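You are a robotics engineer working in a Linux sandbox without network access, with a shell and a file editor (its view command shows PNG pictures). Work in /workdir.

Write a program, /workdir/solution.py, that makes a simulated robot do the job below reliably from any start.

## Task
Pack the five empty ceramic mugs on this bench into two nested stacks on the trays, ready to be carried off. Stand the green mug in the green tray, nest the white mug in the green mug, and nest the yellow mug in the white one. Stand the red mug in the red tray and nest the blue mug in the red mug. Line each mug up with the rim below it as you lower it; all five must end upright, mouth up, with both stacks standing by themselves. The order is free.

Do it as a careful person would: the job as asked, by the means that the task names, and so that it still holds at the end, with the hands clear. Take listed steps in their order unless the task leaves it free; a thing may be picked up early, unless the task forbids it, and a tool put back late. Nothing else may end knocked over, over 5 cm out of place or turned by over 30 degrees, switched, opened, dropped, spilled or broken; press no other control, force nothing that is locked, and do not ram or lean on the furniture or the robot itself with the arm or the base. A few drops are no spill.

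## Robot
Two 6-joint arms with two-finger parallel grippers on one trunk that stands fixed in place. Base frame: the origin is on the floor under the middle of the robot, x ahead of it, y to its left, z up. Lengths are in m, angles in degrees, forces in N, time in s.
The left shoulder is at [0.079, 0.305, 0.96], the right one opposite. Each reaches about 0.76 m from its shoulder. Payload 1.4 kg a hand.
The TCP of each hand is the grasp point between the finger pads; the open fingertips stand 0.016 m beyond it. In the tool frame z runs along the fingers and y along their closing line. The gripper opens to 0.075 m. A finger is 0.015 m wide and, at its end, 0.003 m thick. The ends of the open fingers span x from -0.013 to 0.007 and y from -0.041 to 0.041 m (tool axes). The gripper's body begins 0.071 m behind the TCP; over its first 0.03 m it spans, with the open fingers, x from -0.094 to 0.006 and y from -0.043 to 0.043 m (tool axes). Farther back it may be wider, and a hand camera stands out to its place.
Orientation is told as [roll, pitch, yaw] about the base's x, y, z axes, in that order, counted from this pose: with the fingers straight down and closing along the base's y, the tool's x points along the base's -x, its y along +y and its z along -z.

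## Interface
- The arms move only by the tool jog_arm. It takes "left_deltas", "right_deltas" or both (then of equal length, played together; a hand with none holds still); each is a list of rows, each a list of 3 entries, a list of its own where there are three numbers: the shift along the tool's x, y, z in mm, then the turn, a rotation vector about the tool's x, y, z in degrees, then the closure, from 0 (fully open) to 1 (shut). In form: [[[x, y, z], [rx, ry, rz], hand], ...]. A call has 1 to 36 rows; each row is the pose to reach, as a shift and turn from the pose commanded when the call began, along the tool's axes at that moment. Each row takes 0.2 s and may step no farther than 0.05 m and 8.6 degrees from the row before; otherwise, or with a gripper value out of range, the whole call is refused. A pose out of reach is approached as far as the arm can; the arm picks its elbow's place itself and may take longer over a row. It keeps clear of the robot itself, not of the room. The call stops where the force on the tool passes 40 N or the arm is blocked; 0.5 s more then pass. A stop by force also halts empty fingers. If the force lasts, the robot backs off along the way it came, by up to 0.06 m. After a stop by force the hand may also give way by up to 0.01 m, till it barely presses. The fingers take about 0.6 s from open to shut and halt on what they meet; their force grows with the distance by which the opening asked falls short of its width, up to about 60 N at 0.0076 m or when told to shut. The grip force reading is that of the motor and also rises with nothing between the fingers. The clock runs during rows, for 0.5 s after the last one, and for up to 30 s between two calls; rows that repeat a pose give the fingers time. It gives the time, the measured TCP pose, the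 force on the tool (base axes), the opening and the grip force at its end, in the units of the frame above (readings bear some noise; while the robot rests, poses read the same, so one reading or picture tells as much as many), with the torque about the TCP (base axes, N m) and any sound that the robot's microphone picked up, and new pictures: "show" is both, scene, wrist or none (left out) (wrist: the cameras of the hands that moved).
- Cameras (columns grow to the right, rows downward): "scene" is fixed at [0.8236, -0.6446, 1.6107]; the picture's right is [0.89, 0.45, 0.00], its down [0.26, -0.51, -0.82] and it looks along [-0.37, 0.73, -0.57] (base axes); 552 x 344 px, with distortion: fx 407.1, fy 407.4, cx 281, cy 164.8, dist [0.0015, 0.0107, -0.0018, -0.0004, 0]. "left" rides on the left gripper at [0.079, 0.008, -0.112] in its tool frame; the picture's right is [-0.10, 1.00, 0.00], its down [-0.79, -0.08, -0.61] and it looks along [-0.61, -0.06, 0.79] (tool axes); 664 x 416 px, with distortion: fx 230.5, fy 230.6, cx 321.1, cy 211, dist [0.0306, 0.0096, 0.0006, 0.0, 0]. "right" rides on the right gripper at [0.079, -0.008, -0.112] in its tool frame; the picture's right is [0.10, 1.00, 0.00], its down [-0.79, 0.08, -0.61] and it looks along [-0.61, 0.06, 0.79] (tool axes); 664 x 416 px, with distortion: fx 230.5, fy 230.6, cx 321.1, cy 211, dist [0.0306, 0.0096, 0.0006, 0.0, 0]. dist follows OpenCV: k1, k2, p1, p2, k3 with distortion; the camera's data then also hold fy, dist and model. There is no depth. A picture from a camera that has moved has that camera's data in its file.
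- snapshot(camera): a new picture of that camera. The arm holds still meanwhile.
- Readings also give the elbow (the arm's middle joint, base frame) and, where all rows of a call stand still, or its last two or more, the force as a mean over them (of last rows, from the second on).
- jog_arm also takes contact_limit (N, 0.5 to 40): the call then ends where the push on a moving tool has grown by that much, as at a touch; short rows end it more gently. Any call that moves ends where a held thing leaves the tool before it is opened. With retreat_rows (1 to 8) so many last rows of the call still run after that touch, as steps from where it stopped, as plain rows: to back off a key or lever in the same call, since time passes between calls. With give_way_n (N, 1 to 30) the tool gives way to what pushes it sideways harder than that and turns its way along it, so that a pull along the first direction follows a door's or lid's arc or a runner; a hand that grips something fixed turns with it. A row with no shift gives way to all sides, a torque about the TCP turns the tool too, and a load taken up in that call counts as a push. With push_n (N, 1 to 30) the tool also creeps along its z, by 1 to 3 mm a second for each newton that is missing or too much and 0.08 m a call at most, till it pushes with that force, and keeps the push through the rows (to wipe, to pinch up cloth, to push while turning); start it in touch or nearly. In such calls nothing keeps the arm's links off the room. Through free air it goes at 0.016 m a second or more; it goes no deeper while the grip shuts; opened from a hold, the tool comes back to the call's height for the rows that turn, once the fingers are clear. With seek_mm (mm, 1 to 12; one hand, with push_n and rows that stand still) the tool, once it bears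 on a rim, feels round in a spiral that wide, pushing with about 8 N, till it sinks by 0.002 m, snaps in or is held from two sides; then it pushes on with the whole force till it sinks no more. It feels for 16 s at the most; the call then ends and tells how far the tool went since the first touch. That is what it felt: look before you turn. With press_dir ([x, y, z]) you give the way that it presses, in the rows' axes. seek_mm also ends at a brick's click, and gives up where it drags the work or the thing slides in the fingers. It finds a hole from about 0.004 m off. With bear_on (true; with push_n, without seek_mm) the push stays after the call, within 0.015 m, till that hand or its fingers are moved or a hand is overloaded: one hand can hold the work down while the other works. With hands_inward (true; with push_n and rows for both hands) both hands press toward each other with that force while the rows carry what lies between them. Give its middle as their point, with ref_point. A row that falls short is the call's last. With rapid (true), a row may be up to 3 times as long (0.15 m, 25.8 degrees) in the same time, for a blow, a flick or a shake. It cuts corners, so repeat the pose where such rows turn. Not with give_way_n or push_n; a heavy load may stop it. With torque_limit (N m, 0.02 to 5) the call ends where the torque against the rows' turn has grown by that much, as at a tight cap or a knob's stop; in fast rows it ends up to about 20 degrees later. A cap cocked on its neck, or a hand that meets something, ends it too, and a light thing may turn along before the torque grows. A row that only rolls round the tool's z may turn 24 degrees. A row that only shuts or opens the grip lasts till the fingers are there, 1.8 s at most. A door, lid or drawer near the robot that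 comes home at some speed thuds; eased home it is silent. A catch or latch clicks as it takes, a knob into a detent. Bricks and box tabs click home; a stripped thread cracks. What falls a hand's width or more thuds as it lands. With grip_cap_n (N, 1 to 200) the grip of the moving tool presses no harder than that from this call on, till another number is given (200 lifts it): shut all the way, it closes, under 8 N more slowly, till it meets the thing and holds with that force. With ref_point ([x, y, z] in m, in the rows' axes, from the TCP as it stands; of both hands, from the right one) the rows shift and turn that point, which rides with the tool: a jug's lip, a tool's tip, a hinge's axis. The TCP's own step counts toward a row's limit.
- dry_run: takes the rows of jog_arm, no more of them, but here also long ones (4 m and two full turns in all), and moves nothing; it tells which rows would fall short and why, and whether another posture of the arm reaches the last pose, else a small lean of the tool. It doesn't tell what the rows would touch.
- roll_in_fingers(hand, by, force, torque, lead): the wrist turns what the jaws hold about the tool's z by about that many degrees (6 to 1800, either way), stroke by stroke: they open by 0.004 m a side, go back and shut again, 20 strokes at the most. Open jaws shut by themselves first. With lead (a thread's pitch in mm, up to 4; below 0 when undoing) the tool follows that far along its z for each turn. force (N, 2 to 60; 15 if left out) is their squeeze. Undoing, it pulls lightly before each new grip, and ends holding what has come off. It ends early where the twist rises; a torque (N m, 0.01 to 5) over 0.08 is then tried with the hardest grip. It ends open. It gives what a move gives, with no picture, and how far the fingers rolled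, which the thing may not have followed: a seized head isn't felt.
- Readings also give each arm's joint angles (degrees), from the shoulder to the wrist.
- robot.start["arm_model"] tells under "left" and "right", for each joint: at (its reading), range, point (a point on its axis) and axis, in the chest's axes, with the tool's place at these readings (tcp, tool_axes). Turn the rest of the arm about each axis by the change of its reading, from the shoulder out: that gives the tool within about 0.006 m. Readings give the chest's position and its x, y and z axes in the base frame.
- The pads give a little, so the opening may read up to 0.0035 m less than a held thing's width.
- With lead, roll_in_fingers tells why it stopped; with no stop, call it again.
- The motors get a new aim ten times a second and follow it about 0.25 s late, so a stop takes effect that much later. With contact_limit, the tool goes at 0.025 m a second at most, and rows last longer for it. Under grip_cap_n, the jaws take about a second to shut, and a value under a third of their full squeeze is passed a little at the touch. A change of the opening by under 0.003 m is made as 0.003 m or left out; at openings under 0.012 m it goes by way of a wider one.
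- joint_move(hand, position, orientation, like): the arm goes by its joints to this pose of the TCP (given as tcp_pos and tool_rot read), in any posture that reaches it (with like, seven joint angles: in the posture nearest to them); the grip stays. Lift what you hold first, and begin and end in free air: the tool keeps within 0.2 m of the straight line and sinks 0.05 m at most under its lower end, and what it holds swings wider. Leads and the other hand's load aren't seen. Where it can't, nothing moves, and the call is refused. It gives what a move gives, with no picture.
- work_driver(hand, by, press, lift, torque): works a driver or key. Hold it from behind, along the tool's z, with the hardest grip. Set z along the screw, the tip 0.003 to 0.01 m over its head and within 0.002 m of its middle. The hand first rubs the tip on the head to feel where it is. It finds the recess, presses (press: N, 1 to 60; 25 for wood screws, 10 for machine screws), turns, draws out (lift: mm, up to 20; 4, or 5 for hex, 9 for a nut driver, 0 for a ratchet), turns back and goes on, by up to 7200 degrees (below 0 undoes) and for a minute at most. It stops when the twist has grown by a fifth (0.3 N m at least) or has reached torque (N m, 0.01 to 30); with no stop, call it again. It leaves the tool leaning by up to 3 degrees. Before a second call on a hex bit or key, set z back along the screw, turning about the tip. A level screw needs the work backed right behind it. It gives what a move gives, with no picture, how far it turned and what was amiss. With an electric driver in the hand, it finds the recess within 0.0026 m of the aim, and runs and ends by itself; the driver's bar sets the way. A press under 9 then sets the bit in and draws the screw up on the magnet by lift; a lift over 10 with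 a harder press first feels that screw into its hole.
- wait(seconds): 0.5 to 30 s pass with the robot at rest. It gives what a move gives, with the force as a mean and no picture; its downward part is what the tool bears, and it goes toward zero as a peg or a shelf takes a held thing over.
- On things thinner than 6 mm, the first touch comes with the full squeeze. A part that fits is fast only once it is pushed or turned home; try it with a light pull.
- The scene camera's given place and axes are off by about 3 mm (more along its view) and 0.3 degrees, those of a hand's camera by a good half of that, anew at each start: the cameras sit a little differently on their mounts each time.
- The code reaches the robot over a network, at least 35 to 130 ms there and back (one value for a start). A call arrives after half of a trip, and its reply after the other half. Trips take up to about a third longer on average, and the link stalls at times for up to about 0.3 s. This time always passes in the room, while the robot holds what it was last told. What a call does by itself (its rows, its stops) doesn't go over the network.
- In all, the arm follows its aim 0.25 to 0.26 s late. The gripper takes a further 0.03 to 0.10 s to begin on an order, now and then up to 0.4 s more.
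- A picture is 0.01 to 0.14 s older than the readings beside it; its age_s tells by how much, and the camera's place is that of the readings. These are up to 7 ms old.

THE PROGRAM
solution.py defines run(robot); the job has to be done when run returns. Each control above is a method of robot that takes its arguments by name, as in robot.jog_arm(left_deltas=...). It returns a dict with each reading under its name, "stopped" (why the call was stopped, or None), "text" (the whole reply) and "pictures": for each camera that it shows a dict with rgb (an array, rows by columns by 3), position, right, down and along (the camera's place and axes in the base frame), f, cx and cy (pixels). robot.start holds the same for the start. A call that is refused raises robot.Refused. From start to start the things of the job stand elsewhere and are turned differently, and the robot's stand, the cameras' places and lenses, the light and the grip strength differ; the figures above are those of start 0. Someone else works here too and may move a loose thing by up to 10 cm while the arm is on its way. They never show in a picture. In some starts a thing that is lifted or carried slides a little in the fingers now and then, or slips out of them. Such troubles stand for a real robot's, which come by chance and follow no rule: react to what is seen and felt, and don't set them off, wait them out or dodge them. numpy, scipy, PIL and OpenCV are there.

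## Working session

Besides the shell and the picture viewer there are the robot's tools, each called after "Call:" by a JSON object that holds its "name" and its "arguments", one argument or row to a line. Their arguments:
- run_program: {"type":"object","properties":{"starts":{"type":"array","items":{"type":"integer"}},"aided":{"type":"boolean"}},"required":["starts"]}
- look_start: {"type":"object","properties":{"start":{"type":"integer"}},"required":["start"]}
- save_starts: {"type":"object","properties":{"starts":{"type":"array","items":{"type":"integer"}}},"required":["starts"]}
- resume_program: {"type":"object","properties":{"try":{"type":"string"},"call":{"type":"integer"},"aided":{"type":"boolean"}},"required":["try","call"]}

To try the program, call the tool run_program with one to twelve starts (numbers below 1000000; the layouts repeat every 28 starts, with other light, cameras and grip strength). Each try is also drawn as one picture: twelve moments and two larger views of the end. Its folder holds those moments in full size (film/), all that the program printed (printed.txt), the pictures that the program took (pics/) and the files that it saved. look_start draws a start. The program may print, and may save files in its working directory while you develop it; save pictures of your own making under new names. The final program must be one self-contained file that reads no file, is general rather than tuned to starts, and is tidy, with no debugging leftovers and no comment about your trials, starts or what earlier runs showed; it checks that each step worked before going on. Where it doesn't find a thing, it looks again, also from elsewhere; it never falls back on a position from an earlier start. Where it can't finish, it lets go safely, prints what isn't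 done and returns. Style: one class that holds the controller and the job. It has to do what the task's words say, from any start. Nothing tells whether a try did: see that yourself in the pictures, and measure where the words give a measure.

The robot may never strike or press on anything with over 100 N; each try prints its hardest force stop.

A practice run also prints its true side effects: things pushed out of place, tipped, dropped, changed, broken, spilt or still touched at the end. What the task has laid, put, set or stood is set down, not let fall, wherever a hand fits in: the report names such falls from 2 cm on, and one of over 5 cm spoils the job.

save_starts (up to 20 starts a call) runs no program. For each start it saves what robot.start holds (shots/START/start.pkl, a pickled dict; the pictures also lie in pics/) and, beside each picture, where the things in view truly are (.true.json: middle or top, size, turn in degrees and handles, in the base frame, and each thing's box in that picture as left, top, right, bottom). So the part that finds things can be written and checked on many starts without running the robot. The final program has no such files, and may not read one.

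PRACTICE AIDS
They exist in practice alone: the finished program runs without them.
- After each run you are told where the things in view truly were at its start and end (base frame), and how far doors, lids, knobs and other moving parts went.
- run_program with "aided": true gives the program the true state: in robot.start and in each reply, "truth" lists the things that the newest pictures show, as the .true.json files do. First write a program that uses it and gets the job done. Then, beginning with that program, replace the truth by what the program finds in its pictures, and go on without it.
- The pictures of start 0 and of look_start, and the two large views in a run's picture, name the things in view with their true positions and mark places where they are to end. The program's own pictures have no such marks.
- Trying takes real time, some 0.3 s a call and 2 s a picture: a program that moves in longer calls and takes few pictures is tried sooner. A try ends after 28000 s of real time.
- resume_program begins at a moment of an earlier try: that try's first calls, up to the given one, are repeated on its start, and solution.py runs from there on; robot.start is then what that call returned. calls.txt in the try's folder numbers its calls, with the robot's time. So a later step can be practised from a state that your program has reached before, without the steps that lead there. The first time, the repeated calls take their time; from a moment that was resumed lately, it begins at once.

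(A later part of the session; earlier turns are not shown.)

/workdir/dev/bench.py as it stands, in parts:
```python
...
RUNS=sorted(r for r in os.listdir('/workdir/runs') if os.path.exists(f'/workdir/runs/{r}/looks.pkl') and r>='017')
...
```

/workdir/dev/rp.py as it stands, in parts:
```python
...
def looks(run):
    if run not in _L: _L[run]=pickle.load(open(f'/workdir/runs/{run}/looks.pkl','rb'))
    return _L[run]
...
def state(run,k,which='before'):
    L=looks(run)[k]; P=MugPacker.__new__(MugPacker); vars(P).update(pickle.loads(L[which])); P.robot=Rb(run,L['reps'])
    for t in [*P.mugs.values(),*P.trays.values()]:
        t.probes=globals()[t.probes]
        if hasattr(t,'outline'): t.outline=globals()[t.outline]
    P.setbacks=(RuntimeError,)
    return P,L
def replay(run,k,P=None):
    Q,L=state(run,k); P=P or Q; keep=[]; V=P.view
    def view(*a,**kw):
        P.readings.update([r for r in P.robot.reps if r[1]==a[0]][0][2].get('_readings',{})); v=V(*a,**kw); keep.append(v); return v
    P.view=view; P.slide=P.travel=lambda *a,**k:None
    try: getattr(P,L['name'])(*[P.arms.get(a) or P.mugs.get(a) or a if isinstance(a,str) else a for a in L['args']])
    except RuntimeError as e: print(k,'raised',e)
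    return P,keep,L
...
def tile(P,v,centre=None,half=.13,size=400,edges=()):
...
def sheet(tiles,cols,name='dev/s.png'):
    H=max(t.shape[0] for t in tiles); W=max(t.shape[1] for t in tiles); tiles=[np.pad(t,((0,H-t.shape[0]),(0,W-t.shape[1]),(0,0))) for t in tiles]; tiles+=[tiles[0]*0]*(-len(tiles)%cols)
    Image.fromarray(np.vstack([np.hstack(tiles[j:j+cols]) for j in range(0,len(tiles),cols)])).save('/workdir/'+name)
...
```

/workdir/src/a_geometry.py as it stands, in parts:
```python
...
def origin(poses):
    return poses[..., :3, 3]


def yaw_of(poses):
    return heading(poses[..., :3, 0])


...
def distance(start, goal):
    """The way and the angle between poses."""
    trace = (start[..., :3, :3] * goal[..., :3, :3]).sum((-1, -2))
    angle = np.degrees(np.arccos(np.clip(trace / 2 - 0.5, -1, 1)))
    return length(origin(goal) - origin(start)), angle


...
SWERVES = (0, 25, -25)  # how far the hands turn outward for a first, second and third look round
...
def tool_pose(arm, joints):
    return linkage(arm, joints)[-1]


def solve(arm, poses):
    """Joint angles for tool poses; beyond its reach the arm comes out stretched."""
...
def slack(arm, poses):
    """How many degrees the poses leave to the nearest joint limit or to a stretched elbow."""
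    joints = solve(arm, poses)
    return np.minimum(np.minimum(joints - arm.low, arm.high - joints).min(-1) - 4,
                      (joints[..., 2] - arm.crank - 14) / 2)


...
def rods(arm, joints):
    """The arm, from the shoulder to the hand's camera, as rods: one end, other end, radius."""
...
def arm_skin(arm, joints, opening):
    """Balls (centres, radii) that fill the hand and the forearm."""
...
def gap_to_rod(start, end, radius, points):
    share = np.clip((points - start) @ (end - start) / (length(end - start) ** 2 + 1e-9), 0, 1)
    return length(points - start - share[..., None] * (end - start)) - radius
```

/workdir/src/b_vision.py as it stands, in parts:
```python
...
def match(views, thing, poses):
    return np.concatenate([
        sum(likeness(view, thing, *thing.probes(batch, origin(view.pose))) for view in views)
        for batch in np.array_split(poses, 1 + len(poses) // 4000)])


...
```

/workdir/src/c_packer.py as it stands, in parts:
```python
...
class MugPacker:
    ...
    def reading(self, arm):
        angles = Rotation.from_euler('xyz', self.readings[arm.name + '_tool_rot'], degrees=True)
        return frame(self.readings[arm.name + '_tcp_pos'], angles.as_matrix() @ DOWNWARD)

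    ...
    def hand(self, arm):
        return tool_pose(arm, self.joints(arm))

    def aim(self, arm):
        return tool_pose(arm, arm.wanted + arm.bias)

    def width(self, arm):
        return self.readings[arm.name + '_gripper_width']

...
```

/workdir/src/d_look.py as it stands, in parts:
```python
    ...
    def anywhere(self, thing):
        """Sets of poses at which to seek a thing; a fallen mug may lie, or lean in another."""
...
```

```bash
cd /workdir; cat runs/023_start14/log.txt | cut -c1-200; grep -n "advance yellow" runs/023_start20/log.txt | head -3; awk '/advance yellow/{c++} c>=2' runs/023_start20/log.txt | cut -c1-170 | head -90; for r in runs/023_*; do tail -1 $r/log.txt; done
```

```text
 21 survey#0 25s g148/226 w154/198 y189/234 r200/234 b166/199
end 21 None 84s cpu 25s
74:195 advance yellow
84:221 advance yellow
111:283 advance yellow
221 advance yellow
225  look#46 4s yellow~1mm/12°
228  look#47 4s
234  look#48 4s
234  pick left handle pitch 65 at [43.2 -9.1] yaw 128 to [63.7  5.1] yaw 157
238   look#49 5s yellow~16mm/2° held w13.4 tilt2.5 z16 e93/124 pitch66
238  nest 
241   look#50 1s yellow~318mm/28° held w13.4 tilt1.6 z231 e108/131 pitch66 yellow-seat [ -7.6 -15.8  44. ] t1.6
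244   look#51 2s yellow~16mm/1° held w13.4 tilt1.4 z227 e110/131 pitch65 yellow-seat [-1.2 -2.6 39.4] t1.4
244   watch 
250   look#52 5s yellow~27mm/2° held w13.4 tilt0.4 z201 e132/179 pitch65 yellow-seat [ 2.   2.6 13.5] t0.4
257   look#53 2s yellow~3mm/1° held w13.4 tilt0.6 z199 e136/177 pitch65 yellow-seat [-0.   1.  11.7] t0.6
263   look#54 3s yellow~5mm/1° held w13.4 tilt0.2 z194 e135/179 pitch65 yellow-seat [-0.3  0.2  7.2] t0.2
263   lower 
   STOP 264 stopped in row 4 (left hand): the arm was blocked; the commanded pose is now the measured one
       ! lower stopped in row 4 (left hand): the arm was blocked; the commanded pose is now the measured one
      ! nest stopped in row 4 (left hand): the arm was blocked; the commanded pose is now the measured one
     ! advance stopped in row 4 (left hand): the arm was blocked; the commanded pose is now the measured one
264 empty_hand 
267  look#55 2s yellow~13mm/3° held w13.4 tilt2.8 z186 e91/117 pitch65 yellow-seat [-7.9  4.2 -1.3] t2.8
267  put_aside 
268   set_down 
272    lower 
274    let_go 
278    look#56 1s yellow~13mm/0°
278 empty_hand 
283 review#57 4s g73/173P w150/214P y154/216 r63/166P b132/177P
283 advance yellow
286  look#58 5s yellow~88mm/0°
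289  look#59 3s
294  look#60 4s
294  pick left handle pitch 65 at [47.9 23.7] yaw 157 to [63.2  5.2] yaw 157
298   look#61 3s yellow~16mm/2° held w13.4 tilt1.5 z16 e96/126 pitch65
298  nest 
301   look#62 1s yellow~327mm/8° held w13.4 tilt2.7 z248 e93/114 pitch63
304   look#63 2s yellow~25mm/2° held w13.4 tilt1.1 z229 e107/129 pitch63 yellow-seat [ 0.2  1.5 42. ] t1.1
304   watch 
   STOP 307 stopped in row 10 (left hand): the arm was blocked; the commanded pose is now the measured one
      ! nest stopped in row 10 (left hand): the arm was blocked; the commanded pose is now the measured one
     ! advance stopped in row 10 (left hand): the arm was blocked; the commanded pose is now the measured one
307 empty_hand 
310  look#64 2s yellow~44mm/6° held w13.4 tilt5.0 z188 e95/120 pitch63 yellow-seat [-16.    7.7   1.4] t5.0
310  put_aside 
311   set_down 
315    lower 
317    let_go 
321    look#65 3s yellow~20mm/0°
321 empty_hand 
326 review#66 3s g76/171P w151/215P y158/220 r62/161P b127/174P
326 advance yellow
329  look#67 5s
334  look#68 3s
334  pick left handle pitch 65 at [49.1 14.6] yaw 160 to [63.2  5.2] yaw 157
338   look#69 4s yellow~19mm/1° held w13.4 tilt0.9 z18 e100/128 pitch64
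338  nest 
341   look#70 2s yellow~290mm/6° held w13.4 tilt4.5 z252 e101/121 pitch64
344   look#71 4s yellow~16mm/2° held w13.4 tilt2.9 z240 e113/130 pitch64
347   look#72 1s held w13.4 tilt2.7 z238 e110/130 pitch64
350   look#73 1s held w13.4 tilt2.5 z237 e108/130 pitch64
      ! nest it does not hold still in the fingers
     ! advance it does not hold still in the fingers
350 empty_hand 
353  look#74 1s yellow~24mm/1° held w13.4 tilt3.3 z261 e105/129 pitch64
353  put_aside 
354   set_down 
357    lower 
359    let_go 
363    look#75 3s yellow~23mm/0°
363 empty_hand 
368 review#76 2s g76/172P w147/211P y161/220 r65/161P b123/170P
368 advance yellow
371  look#77 3s
377  look#78 2s
377  pick left handle pitch 65 at [49.3 14.9] yaw 160 to [63.2  5.3] yaw 157
381   look#79 4s yellow~17mm/2° held w13.4 tilt1.6 z16 e98/128 pitch65
381  nest 
384   look#80 1s yellow~287mm/6° held w13.4 tilt3.2 z250 e102/122 pitch65
387   look#81 2s yellow~18mm/1° held w13.4 tilt2.1 z233 e111/131 pitch65 yellow-seat [-1.9 -3.4 46.5] t2.1
387   watch 
393   look#82 5s yellow~34mm/3° held w13.4 tilt0.4 z200 e138/186 pitch65 yellow-seat [ 2.7  1.  13.7] t0.4
397   look#83 2s yellow~40mm/2° held w13.4 tilt2.0 z240 e132/178 pitch65
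      ! nest the mug below has left its place
     ! advance the mug below has left its place
397 empty_hand 
400  look#84 2s yellow~22mm/1° held w13.4 tilt2.8 z262 e109/130 pitch64
400  put_aside 
401   set_down 
404    lower 
406    let_go 
410    look#85 2s yellow~23mm/0°
end 215 None 965s cpu 163s
end 21 None 84s cpu 25s
end 256 None 1030s cpu 129s
end 283 None 1503s cpu 183s
end 243 None 1063s cpu 158s
end 487 None 2492s cpu 320s
end 293 None 1302s cpu 179s
end 237 None 996s cpu 144s
end 247 None 931s cpu 114s
end 228 None 864s cpu 99s
```

```bash
cd /workdir && cat > dev/t.py <<'E'
import sys; sys.path.insert(0,'/workdir/dev')
from rp import *
run='023_start20'
for k in(49,50,51,52,53,54,55,62,63,64,70,71,72,73,80,81,82,83):
    P,L=state(run,k,'before'); a=P.arms['left']; r=solve(a,P.reading(a))
    print(k,'cmd',a.command,'read-cmd',r-a.command,'trim',a.trim,'bias',a.bias,'F',P.readings['left_force'],'slack %.1f'%slack(a,tool_pose(a,a.command)))
print(a.low,a.high,a.crank)
print(P.readings['left_joint angles'],r)
E
python3 dev/t.py; awk '/advance white/{c++} c>=3' runs/023_start20/log.txt | cut -c1-170 | head -16
```

```text
49 cmd [-45.8   1.8 123.4 -22.7   6.7   4. ] read-cmd [-0.   1.7  1.8  4.2 -0.4  0.2] trim [ 0.1 -0.3 -0.   0.5 -0.1  0.1] bias [ 2.7  3.6 -1.8  4.4  1.8 -0.3] F [0.6, 0.7, -7.0] slack 47.6
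50 cmd [-26.1  18.7  57.9  23.8  -1.7   0.1] read-cmd [-0.3  0.3  2.2  3.4  0.1  0.3] trim [0. 0. 0. 0. 0. 0.] bias [ 2.6  3.6 -1.5  4.3  1.8 -0.6] F [-5.9, 2.3, -7.7] slack 15.1
51 cmd [-24.8  18.8  58.7  23.5  -1.6   0.8] read-cmd [-0.2  1.1 -0.2  5.3  0.  -0.2] trim [0. 0. 0. 0. 0. 0.] bias [ 1.   4.3 -4.3  6.5  1.  -0.7] F [4.4, -2.3, 2.4] slack 15.5
52 cmd [-24.7  16.8  64.   20.   -1.1   0.2] read-cmd [ 0.3  2.3  0.4  5.1 -0.   0.4] trim [ 0.3  1.2 -1.5  1.2 -0.1  0.4] bias [ 0.9  4.4 -4.5  6.4  0.8 -0.7] F [6.7, -1.6, 1.3] slack 18.1
53 cmd [-24.9  15.5  67.3  17.3  -1.    0.1] read-cmd [ 0.   2.   0.5  5.3 -0.4  0.4] trim [ 0.   1.  -1.4  1.4 -0.4  0.4] bias [ 1.   4.4 -4.1  6.1  0.5 -0.8] F [5.3, -2.1, 0.6] slack 19.8
54 cmd [-24.9  15.9  66.6  18.1  -0.8   0.3] read-cmd [ 0.   2.3  0.6  5.1 -0.5  0.3] trim [ 0.   1.2 -1.3  1.2 -0.5  0.3] bias [ 1.   4.3 -3.9  6.   0.5 -0.8] F [6.1, -2.0, 1.4] slack 19.4
55 cmd [-24.9  18.7  64.   26.4  -1.1   0.5] read-cmd [-0.   0.4  0.7  1.8 -0.1 -0. ] trim [0. 0. 0. 0. 0. 0.] bias [ 1.1  4.3 -3.7  5.8  0.6 -0.8] F [-8.9, 3.9, -10.2] slack 18.1
62 cmd [-22.8  17.9  53.6  31.1   3.2   4.2] read-cmd [0.3 0.7 0.7 3.8 0.2 0.2] trim [0. 0. 0. 0. 0. 0.] bias [ 0.6  5.9 -1.5  1.4  0.2 -1.4] F [-6.6, 3.6, -10.8] slack 12.9
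63 cmd [-23.6  22.1  50.6  31.2   2.    3.9] read-cmd [0.2 0.7 0.9 3.9 0.  0.1] trim [0. 0. 0. 0. 0. 0.] bias [ 1.2  3.6 -2.6  5.   0.9 -0.6] F [-5.8, 3.4, -9.1] slack 11.4
64 cmd [-23.4  23.4  52.4  37.8   2.1   4.1] read-cmd [-0.   0.   1.4  0.8  0.1 -0. ] trim [0. 0. 0. 0. 0. 0.] bias [ 1.2  3.5 -2.7  5.2  0.8 -0.5] F [-5.4, 2.1, -8.0] slack 12.3
70 cmd [-25.7  18.4  53.6  31.   -2.1   0.9] read-cmd [ 0.  -0.1  2.   1.2 -0.2  0.2] trim [0. 0. 0. 0. 0. 0.] bias [ 2.   5.2 -1.4  2.   1.6 -0.6] F [0.7, 0.4, -2.9] slack 12.9
71 cmd [-25.3  21.8  50.9  31.3  -2.3   0.6] read-cmd [-0.1 -0.2  2.2  1.4 -0.1  0.3] trim [0. 0. 0. 0. 0. 0.] bias [ 1.6  3.4 -2.1  4.5  1.6 -0.3] F [-6.5, 3.0, -8.5] slack 11.6
72 cmd [-25.1  20.9  52.8  29.8  -2.3   0.6] read-cmd [-0.3  0.6  0.6  2.5 -0.2  0.3] trim [0. 0. 0. 0. 0. 0.] bias [ 1.3  3.4 -2.3  4.7  1.5 -0.2] F [5.4, -3.8, 3.0] slack 12.5
73 cmd [-25.   20.5  53.5  29.2  -2.4   0.7] read-cmd [-0.3  1.  -0.1  3.2 -0.1  0.2] trim [0. 0. 0. 0. 0. 0.] bias [ 1.2  3.4 -2.2  4.7  1.4 -0.3] F [-0.3, 0.0, -2.5] slack 12.9
80 cmd [-26.1  17.3  56.   29.2  -2.9   2. ] read-cmd [ 0.2  0.   1.4  2.3  0.2 -0.2] trim [0. 0. 0. 0. 0. 0.] bias [ 2.2  5.1 -1.5  2.2  1.7 -0.7] F [-5.7, 3.5, -8.1] slack 14.1
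81 cmd [-25.5  19.7  55.   27.9  -2.8   1.6] read-cmd [-0.2 -0.2  2.3  2.7 -0.   0.1] trim [0. 0. 0. 0. 0. 0.] bias [ 1.7  3.4 -2.   4.5  1.7 -0.4] F [-0.6, -0.4, -2.0] slack 13.6
82 cmd [-25.3  17.1  63.2  23.8  -2.4   1.2] read-cmd [ 0.1  1.7  0.7  2.7 -0.3  0.2] trim [ 0.1  0.6 -1.1 -1.2 -0.4  0.2] bias [ 1.4  3.3 -2.   4.7  1.6 -0.3] F [6.5, -1.5, 0.8] slack 17.7
83 cmd [-25.3  20.3  52.4  31.5  -2.4   1.2] read-cmd [ 0.  -0.1  2.1  1.2 -0.2  0.2] trim [ 0.1  0.6 -1.1 -1.2 -0.4  0.2] bias [ 1.4  3.4 -2.   4.6  1.1 -0.3] F [-4.8, 3.5, -8.4] slack 12.3
[-173.  -88.    2.  -88.  -88. -118.] [148. 118. 175.  88.  88. 118.] 13.758169549090312
[25.4, 20.2, 0.0, 54.5, 32.7, 92.8, -1.4] [-25.3  20.2  54.4  32.7  -2.6   1.5]
424 advance white
427  look#89 3s white-seat [ 4.6 -2.3 -0.8] t7.4
     ! advance something holds the hand back
428 empty_hand 
428 empty_hand 
433 review#90 2s g68/160P w165/214 y169/225 r70/162P b125/173P white-seat [ 4.8 -2.  -0.2] t7.6
433 advance white
436  look#91 3s white-seat [ 4.8 -2.6 -0.3] t7.6
     ! advance something holds the hand back
437 empty_hand 
437 empty_hand 
442 review#92 1s g68/161P w163/215 y167/223 r65/164P b124/172P white-seat [ 5.  -2.2 -0. ] t7.8
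442 advance white
445  look#93 4s white-seat [ 4.9 -2.7  0. ] t7.5
     ! advance something holds the hand back
446 empty_hand 
```

View /workdir/runs/023_start20/film.png

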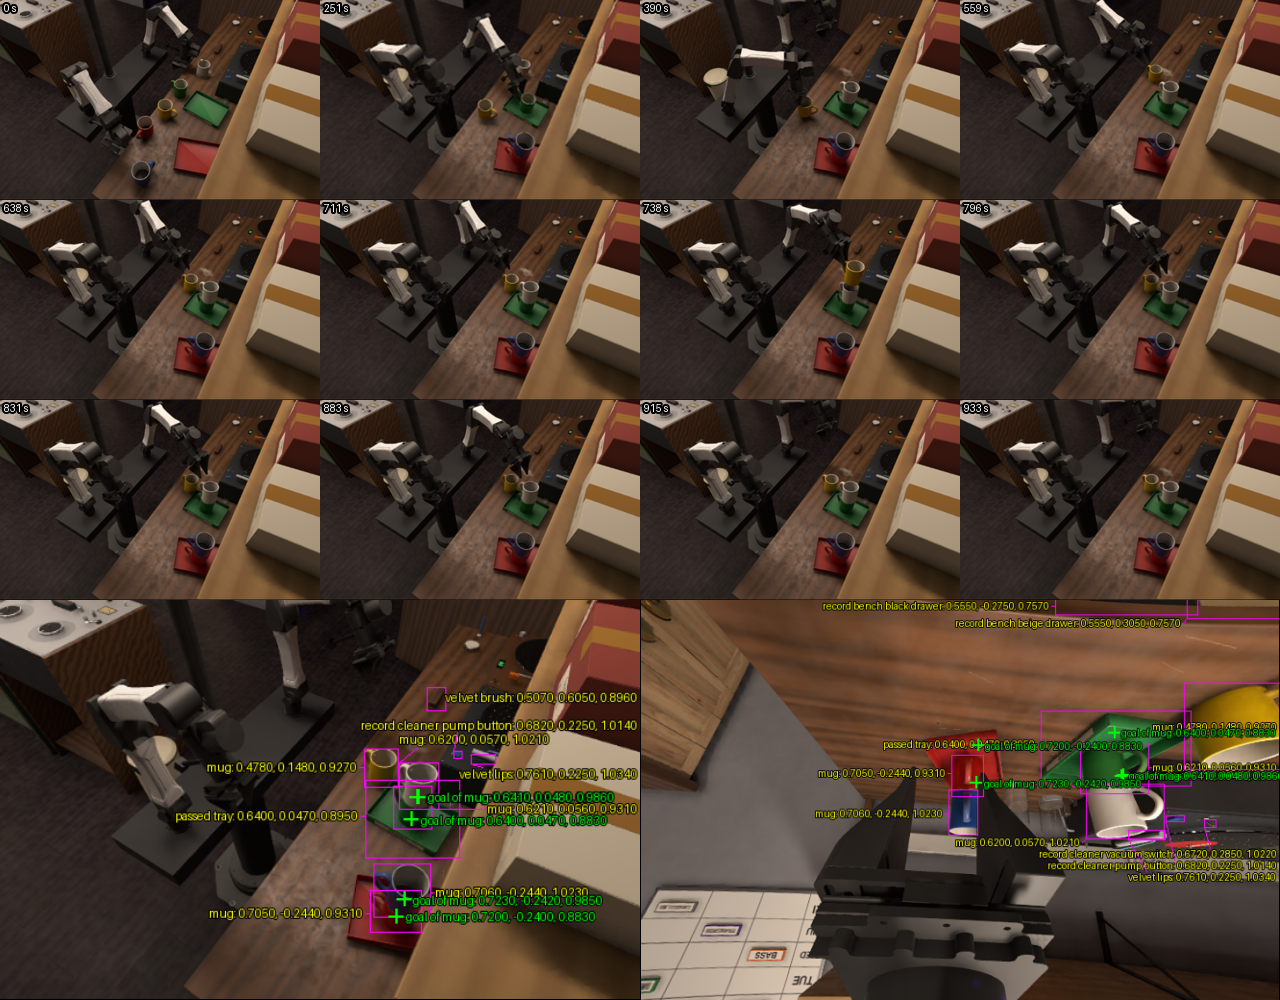

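```bash
cd /workdir && cat > dev/t.py <<'E'
import sys; sys.path.insert(0,'/workdir/dev')
from bench import *
for run in RUNS:
    if run[:3] in('020','021','022'): continue
    E=[];F=[]
    for k in range(len(looks(run))):
        P,L=state(run,k,'before')
        for a in P.arms.values():
            w,an=distance(P.reading(a),tool_pose(a,a.command)); (E if a.held else F).append((round(1000*w),round(an,1),k))
    print(run,'held',sorted(E)[::-1][:3],'free',sorted(F)[::-1][:2])
E
python3 dev/t.py | sed 's/np.float64//g'
```

```text
017_start1 held [(43, (7.7), 45), (41, (7.4), 58), (41, (7.4), 21)] free [(11, (1.6), 11), (11, (1.1), 48)]
017_start5 held [(52, (8.3), 54), (51, (8.6), 55), (50, (8.3), 56)] free [(13, (1.2), 44), (13, (1.2), 31)]
018_start0 held [(54, (8.5), 23), (54, (8.3), 20), (53, (8.3), 22)] free [(14, (1.1), 25), (12, (0.7), 60)]
018_start2 held [(60, (9.1), 65), (58, (9.0), 64), (58, (8.9), 61)] free [(14, (1.1), 46), (12, (1.2), 18)]
018_start4 held [(54, (8.4), 16), (52, (8.1), 17), (50, (8.3), 65)] free [(14, (1.1), 19), (13, (1.0), 69)]
018_start6 held [(42, (7.6), 16), (40, (7.4), 15), (36, (6.7), 23)] free [(10, (1.0), 5), (10, (0.8), 19)]
019_start10 held [(51, (8.2), 58), (50, (7.8), 47), (49, (7.8), 53)] free [(12, (0.9), 63), (11, (1.2), 36)]
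019_start11 held [(43, (7.9), 54), (42, (7.7), 53), (42, (7.6), 20)] free [(10, (1.3), 11), (10, (1.2), 12)]
019_start12 held [(56, (8.4), 10), (47, (7.9), 42), (45, (6.6), 38)] free [(34, (4.3), 32), (15, (1.7), 50)]
019_start13 held [(43, (7.9), 106), (43, (7.8), 72), (43, (7.8), 67)] free [(12, (1.2), 46), (11, (1.0), 34)]
019_start14 held [(59, (8.7), 60), (56, (8.8), 53), (46, (7.7), 36)] free [(24, (3.2), 74), (21, (2.8), 72)]
019_start15 held [(54, (8.7), 49), (53, (8.7), 40), (53, (8.5), 41)] free [(19, (1.9), 14), (19, (1.7), 27)]
019_start3 held [(50, (8.1), 23), (50, (7.8), 22), (49, (7.9), 21)] free [(14, (1.2), 10), (12, (1.1), 50)]
019_start7 held [(46, (7.6), 17), (43, (7.9), 53), (43, (7.4), 16)] free [(13, (1.1), 19), (12, (1.6), 7)]
019_start8 held [(42, (7.4), 21), (41, (7.3), 20), (40, (7.6), 53)] free [(13, (0.9), 23), (11, (1.1), 10)]
019_start9 held [(46, (7.5), 11), (45, (7.8), 37), (45, (7.6), 10)] free [(14, (1.2), 18), (12, (1.1), 27)]
023_start10 held [(43, (7.8), 43), (42, (7.7), 42), (41, (7.3), 33)] free [(10, (0.9), 18), (10, (0.8), 28)]
023_start14 held [] free [(0, (0.0), 0), (0, (0.0), 0)]
023_start16 held [(47, (8.2), 48), (45, (7.8), 49), (43, (7.6), 33)] free [(11, (1.1), 52), (11, (1.1), 51)]
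023_start18 held [(46, (8.1), 22), (45, (7.6), 28), (44, (8.3), 23)] free [(16, (2.0), 16), (16, (1.9), 25)]
023_start19 held [(45, (7.8), 15), (43, (7.4), 16), (42, (7.4), 17)] free [(12, (1.0), 19), (12, (0.9), 11)]
023_start20 held [(47, (7.8), 22), (46, (7.7), 23), (45, (7.9), 54)] free [(23, (3.3), 102), (23, (3.2), 96)]
023_start22 held [(48, (8.0), 54), (48, (8.0), 53), (48, (7.9), 55)] free [(13, (1.2), 28), (11, (1.1), 10)]
023_start24 held [(42, (7.4), 22), (40, (7.2), 21), (39, (7.5), 47)] free [(11, (1.1), 10), (10, (0.9), 41)]
023_start26 held [(45, (7.9), 49), (43, (7.8), 50), (43, (7.6), 22)] free [(12, (2.1), 11), (12, (1.1), 30)]
023_start45 held [(59, (8.8), 15), (49, (8.4), 46), (48, (8.3), 45)] free [(11, (1.1), 35), (11, (1.0), 27)]
```

```bash
cd /workdir && cat > dev/t.py <<'E'
import sys; sys.path.insert(0,'/workdir/dev')
from rp import *
run='023_start20'
for k in(89,90,91,92,96,102):
    P,L=state(run,k,'before'); a=P.arms['left']; r=solve(a,P.reading(a))
    print(k,'cmd',a.command,'read-cmd',r-a.command,'trim',a.trim,'bias',a.bias,'F',P.readings['left_force'],1000*(origin(P.hand(a))-origin(P.aim(a))),1000*origin(P.hand(a)), P.readings['left_elbow'])
P,V,L=replay(run,54)
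sheet([cv2.resize(tile(P,V[0]),None,fx=1.2,fy=1.2,interpolation=cv2.INTER_CUBIC)]+[tile(P,v)[::-1,::-1] for v in V[1:]]+[tile(P,replay(run,91)[1][1])[::-1,::-1]],2)
E
python3 dev/t.py; ls runs/023_start20/film
```

```text
89 cmd [-23.9  16.9  77.2  23.3  -1.5   1. ] read-cmd [ 0.2 -0.7 -0.5 -1.  -0.2 -0.2] trim [0. 0. 0. 0. 0. 0.] bias [-0.3  2.2  0.1  2.6 -0.7 -1.6] F [-4.4, 2.9, -3.3] [ 3.1  0.6 12.8] [ 554.7   86.2 1088. ] [0.1471, 0.2619, 1.2129]
90 cmd [-24.9  20.4  83.4  13.3  -1.8  -0.1] read-cmd [ 0.3 -0.2 -2.1 -1.   0.1  0.3] trim [0. 0. 0. 0. 0. 0.] bias [ 1.   3.1 -1.9  4.3  0.1 -0.5] F [-2.1, 1.5, 1.2] [ 8.6 -1.1 20.5] [ 579.    77.  1050.4] [0.161, 0.2531, 1.208]
91 cmd [-24.3  13.3  85.8  13.2  -2.5   0.7] read-cmd [ 0.1 -0.5 -0.4 -1.4 -0.1 -0.3] trim [0. 0. 0. 0. 0. 0.] bias [-0.3  2.4 -0.2  2.9 -0.7 -1.6] F [-5.9, 2.8, -3.2] [ 3.4 -0.5 12.1] [ 554.7   84.  1087.4] [0.132, 0.2678, 1.217]
92 cmd [-25.3  17.8  90.3   4.1  -2.9  -0.3] read-cmd [ 0.   0.1 -1.9 -1.5 -0.4  0.2] trim [0. 0. 0. 0. 0. 0.] bias [ 1.2  2.8 -0.9  3.4  0.5 -0.8] F [0.5, 0.7, 2.3] [ 9.1 -2.2 19.2] [ 579.4   75.2 1049.4] [0.1511, 0.2571, 1.211]
96 cmd [-24.7  20.8  82.8  13.5  -1.2   0.3] read-cmd [ 0.1 -0.1 -2.3 -0.7 -0.1  0.6] trim [0. 0. 0. 0. 0. 0.] bias [ 0.8  2.7 -1.2  3.8 -0.3 -0.5] F [0.5, 0.8, 3.0] [ 8.7 -1.3 21. ] [ 579.4   76.8 1051.3] [0.1629, 0.2532, 1.2069]
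102 cmd [-24.6  18.   90.1   4.   -0.6   1.1] read-cmd [ 0.1 -0.2 -2.  -1.1 -0.5 -0.1] trim [0. 0. 0. 0. 0. 0.] bias [ 1.1  2.6 -1.   3.6  0.2 -0.8] F [-4.9, 2.4, 0.3] [ 8.1 -1.4 20.8] [ 579.4   77.2 1051.7] [0.1522, 0.2581, 1.2109]
00_0s.png
01_251s.png
02_390s.png
03_559s.png
04_638s.png
05_711s.png
06_738s.png
07_796s.png
08_831s.png
09_883s.png
10_915s.png
11_933s.png
```

View /workdir/dev/s.png

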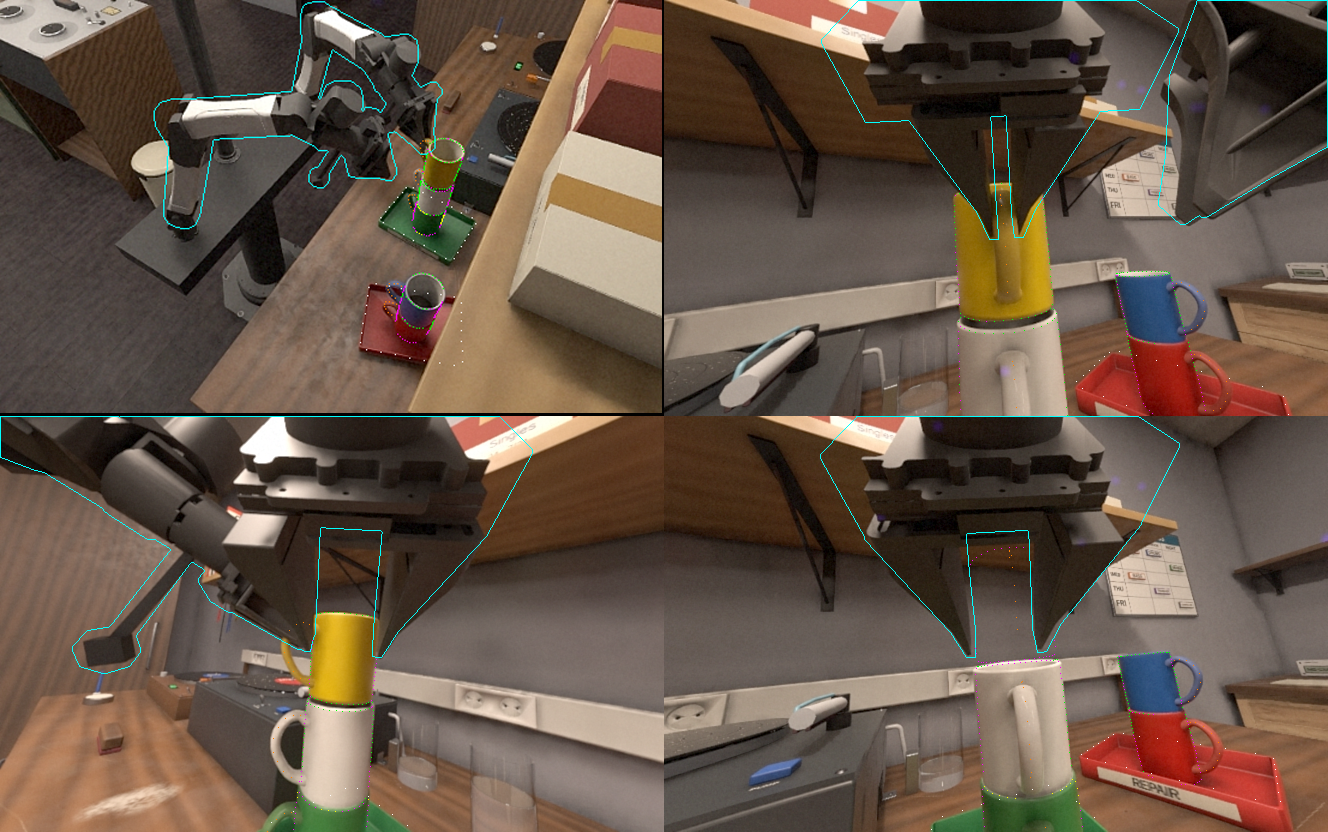

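```bash
cd /workdir && cat > dev/t.py <<'E'
import sys; sys.path.insert(0,'/workdir/dev')
from bench import *
def apart(P,cmd):
    J=[a.command if cmd else solve(a,P.reading(a)) for a in P.arms.values()]; A,B=P.arms.values(); best=9
    for (a,ja),(b,jb) in(((A,J[0]),(B,J[1])),((B,J[1]),(A,J[0]))):
        c,r=arm_skin(a,ja,P.width(a))
        for rod in rods(b,jb): best=min(best,(gap_to_rod(*rod,c)-r).min())
    return best
for run in RUNS:
    if run[:3] in('020','021','022'): continue
    E=[]
    for k in range(len(looks(run))):
        P,L=state(run,k,'before'); E.append((round(1000*apart(P,0)),round(1000*apart(P,1)),k))
    print(run,sorted(E)[:3], [e for e in E if e[2] in(52,53,54,55,63,64,82,83)] if run=='023_start20' else '')
E
python3 dev/t.py | sed 's/np.float64//g'
```

```text
017_start1 [(76, 71, 46), (77, 72, 47), (80, 76, 45)] 
017_start5 [(115, 116, 16), (118, 117, 20), (118, 119, 17)] 
018_start0 [(128, 132, 20), (129, 129, 24), (130, 133, 23)] 
018_start2 [(121, 119, 45), (121, 122, 43), (123, 121, 42)] 
018_start4 [(109, 107, 54), (110, 111, 52), (111, 111, 53)] 
018_start6 [(87, 89, 16), (91, 89, 18), (93, 92, 17)] 
019_start10 [(91, 89, 17), (91, 96, 15), (92, 97, 16)] 
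019_start11 [(131, 128, 42), (132, 131, 41), (135, 132, 55)] 
019_start12 [(187, 191, 38), (188, 184, 44), (188, 187, 41)] 
019_start13 [(91, 93, 44), (93, 91, 45), (95, 97, 43)] 
019_start14 [(122, 124, 37), (124, 123, 36), (126, 124, 38)] 
019_start15 [(113, 109, 74), (123, 120, 75), (124, 123, 76)] 
019_start3 [(101, 107, 21), (105, 105, 24), (106, 111, 22)] 
019_start7 [(84, 82, 41), (85, 82, 40), (90, 89, 42)] 
019_start8 [(79, 77, 45), (79, 77, 46), (80, 78, 44)] 
019_start9 [(131, 130, 12), (132, 137, 11), (133, 136, 10)] 
023_start10 [(59, 57, 17), (60, 67, 15), (60, 67, 16)] 
023_start14 [(503, 503, 0)] 
023_start16 [(66, 61, 36), (66, 62, 34), (66, 64, 37)] 
023_start18 [(62, 62, 56), (63, 65, 53), (64, 66, 55)] 
023_start19 [(127, 125, 18), (128, 130, 16), (128, 130, 17)] 
023_start20 [(90, 89, 55), (90, 92, 54), (91, 93, 53)] [(93, 94, 52), (91, 93, 53), (90, 92, 54), (90, 89, 55), (349, 346, 63), (107, 103, 64), (123, 120, 82), (127, 123, 83)]
023_start22 [(83, 81, 35), (83, 90, 33), (84, 89, 34)] 
023_start24 [(74, 81, 21), (76, 75, 23), (76, 81, 22)] 
023_start26 [(116, 114, 43), (116, 117, 42), (119, 118, 41)] 
023_start45 [(97, 96, 16), (97, 100, 15), (104, 105, 17)] 
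```

```bash
cd /workdir && cat > dev/t.py <<'E'
import sys; sys.path.insert(0,'/workdir/dev')
from rp import *
run='023_start14'
P,L=state(run,0,'after'); print([(t.name,t.pose is not None and (origin(t.pose)*100,round(yaw_of(t.pose)),round(t.found),t.in_view)) for t in P.trays.values()])
P,L=state(run,0); P.robot.reps=P.robot.reps[:3]; SWERVES=(0,)
import rp; rp.SWERVES=(0,)
P,V,L=replay(run,0,P); print([(t.name,t.pose is not None and (origin(t.pose)*100,round(yaw_of(t.pose)),round(t.found),t.in_view)) for t in P.trays.values()])
sheet([tile(P,v) for v in V[:3]],2)
for t in P.trays.values():
    poses=P.anywhere(t)[0]
    for vs in([V[0]],[V[1]],[V[2]],V[:3]):
        s=match(vs,t,poses); print(t.name,len(vs),'%.2f'%s.max(),origin(poses[s.argmax()])*100,yaw_of(poses[s.argmax()]))
E
python3 dev/t.py | sed 's/np.float64//g'
```

```text
[('green tray', False), ('red tray', (array([ 71. , -22.8,  88. ]), -5, 52, 67))]
0 raised not all mugs and trays are to be seen
[('green tray', False), ('red tray', False)]
green tray 1 0.26 [72.2  2.4 88. ] 19.999999999940474
green tray 1 0.66 [71.   4.8 88. ] 19.999999999940474
green tray 1 0.54 [71.   4.8 88. ] 19.999999999940474
green tray 3 1.45 [71.   4.8 88. ] 19.999999999940474
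red tray 1 0.43 [ 71.  -22.8  88. ] -9.999999999942126
red tray 1 0.48 [ 71.  -21.6  88. ] -9.999999999942126
red tray 1 0.46 [ 71.  -22.8  88. ] -9.999999999942126
red tray 3 1.21 [ 71.  -22.8  88. ] -9.999999999942126
```

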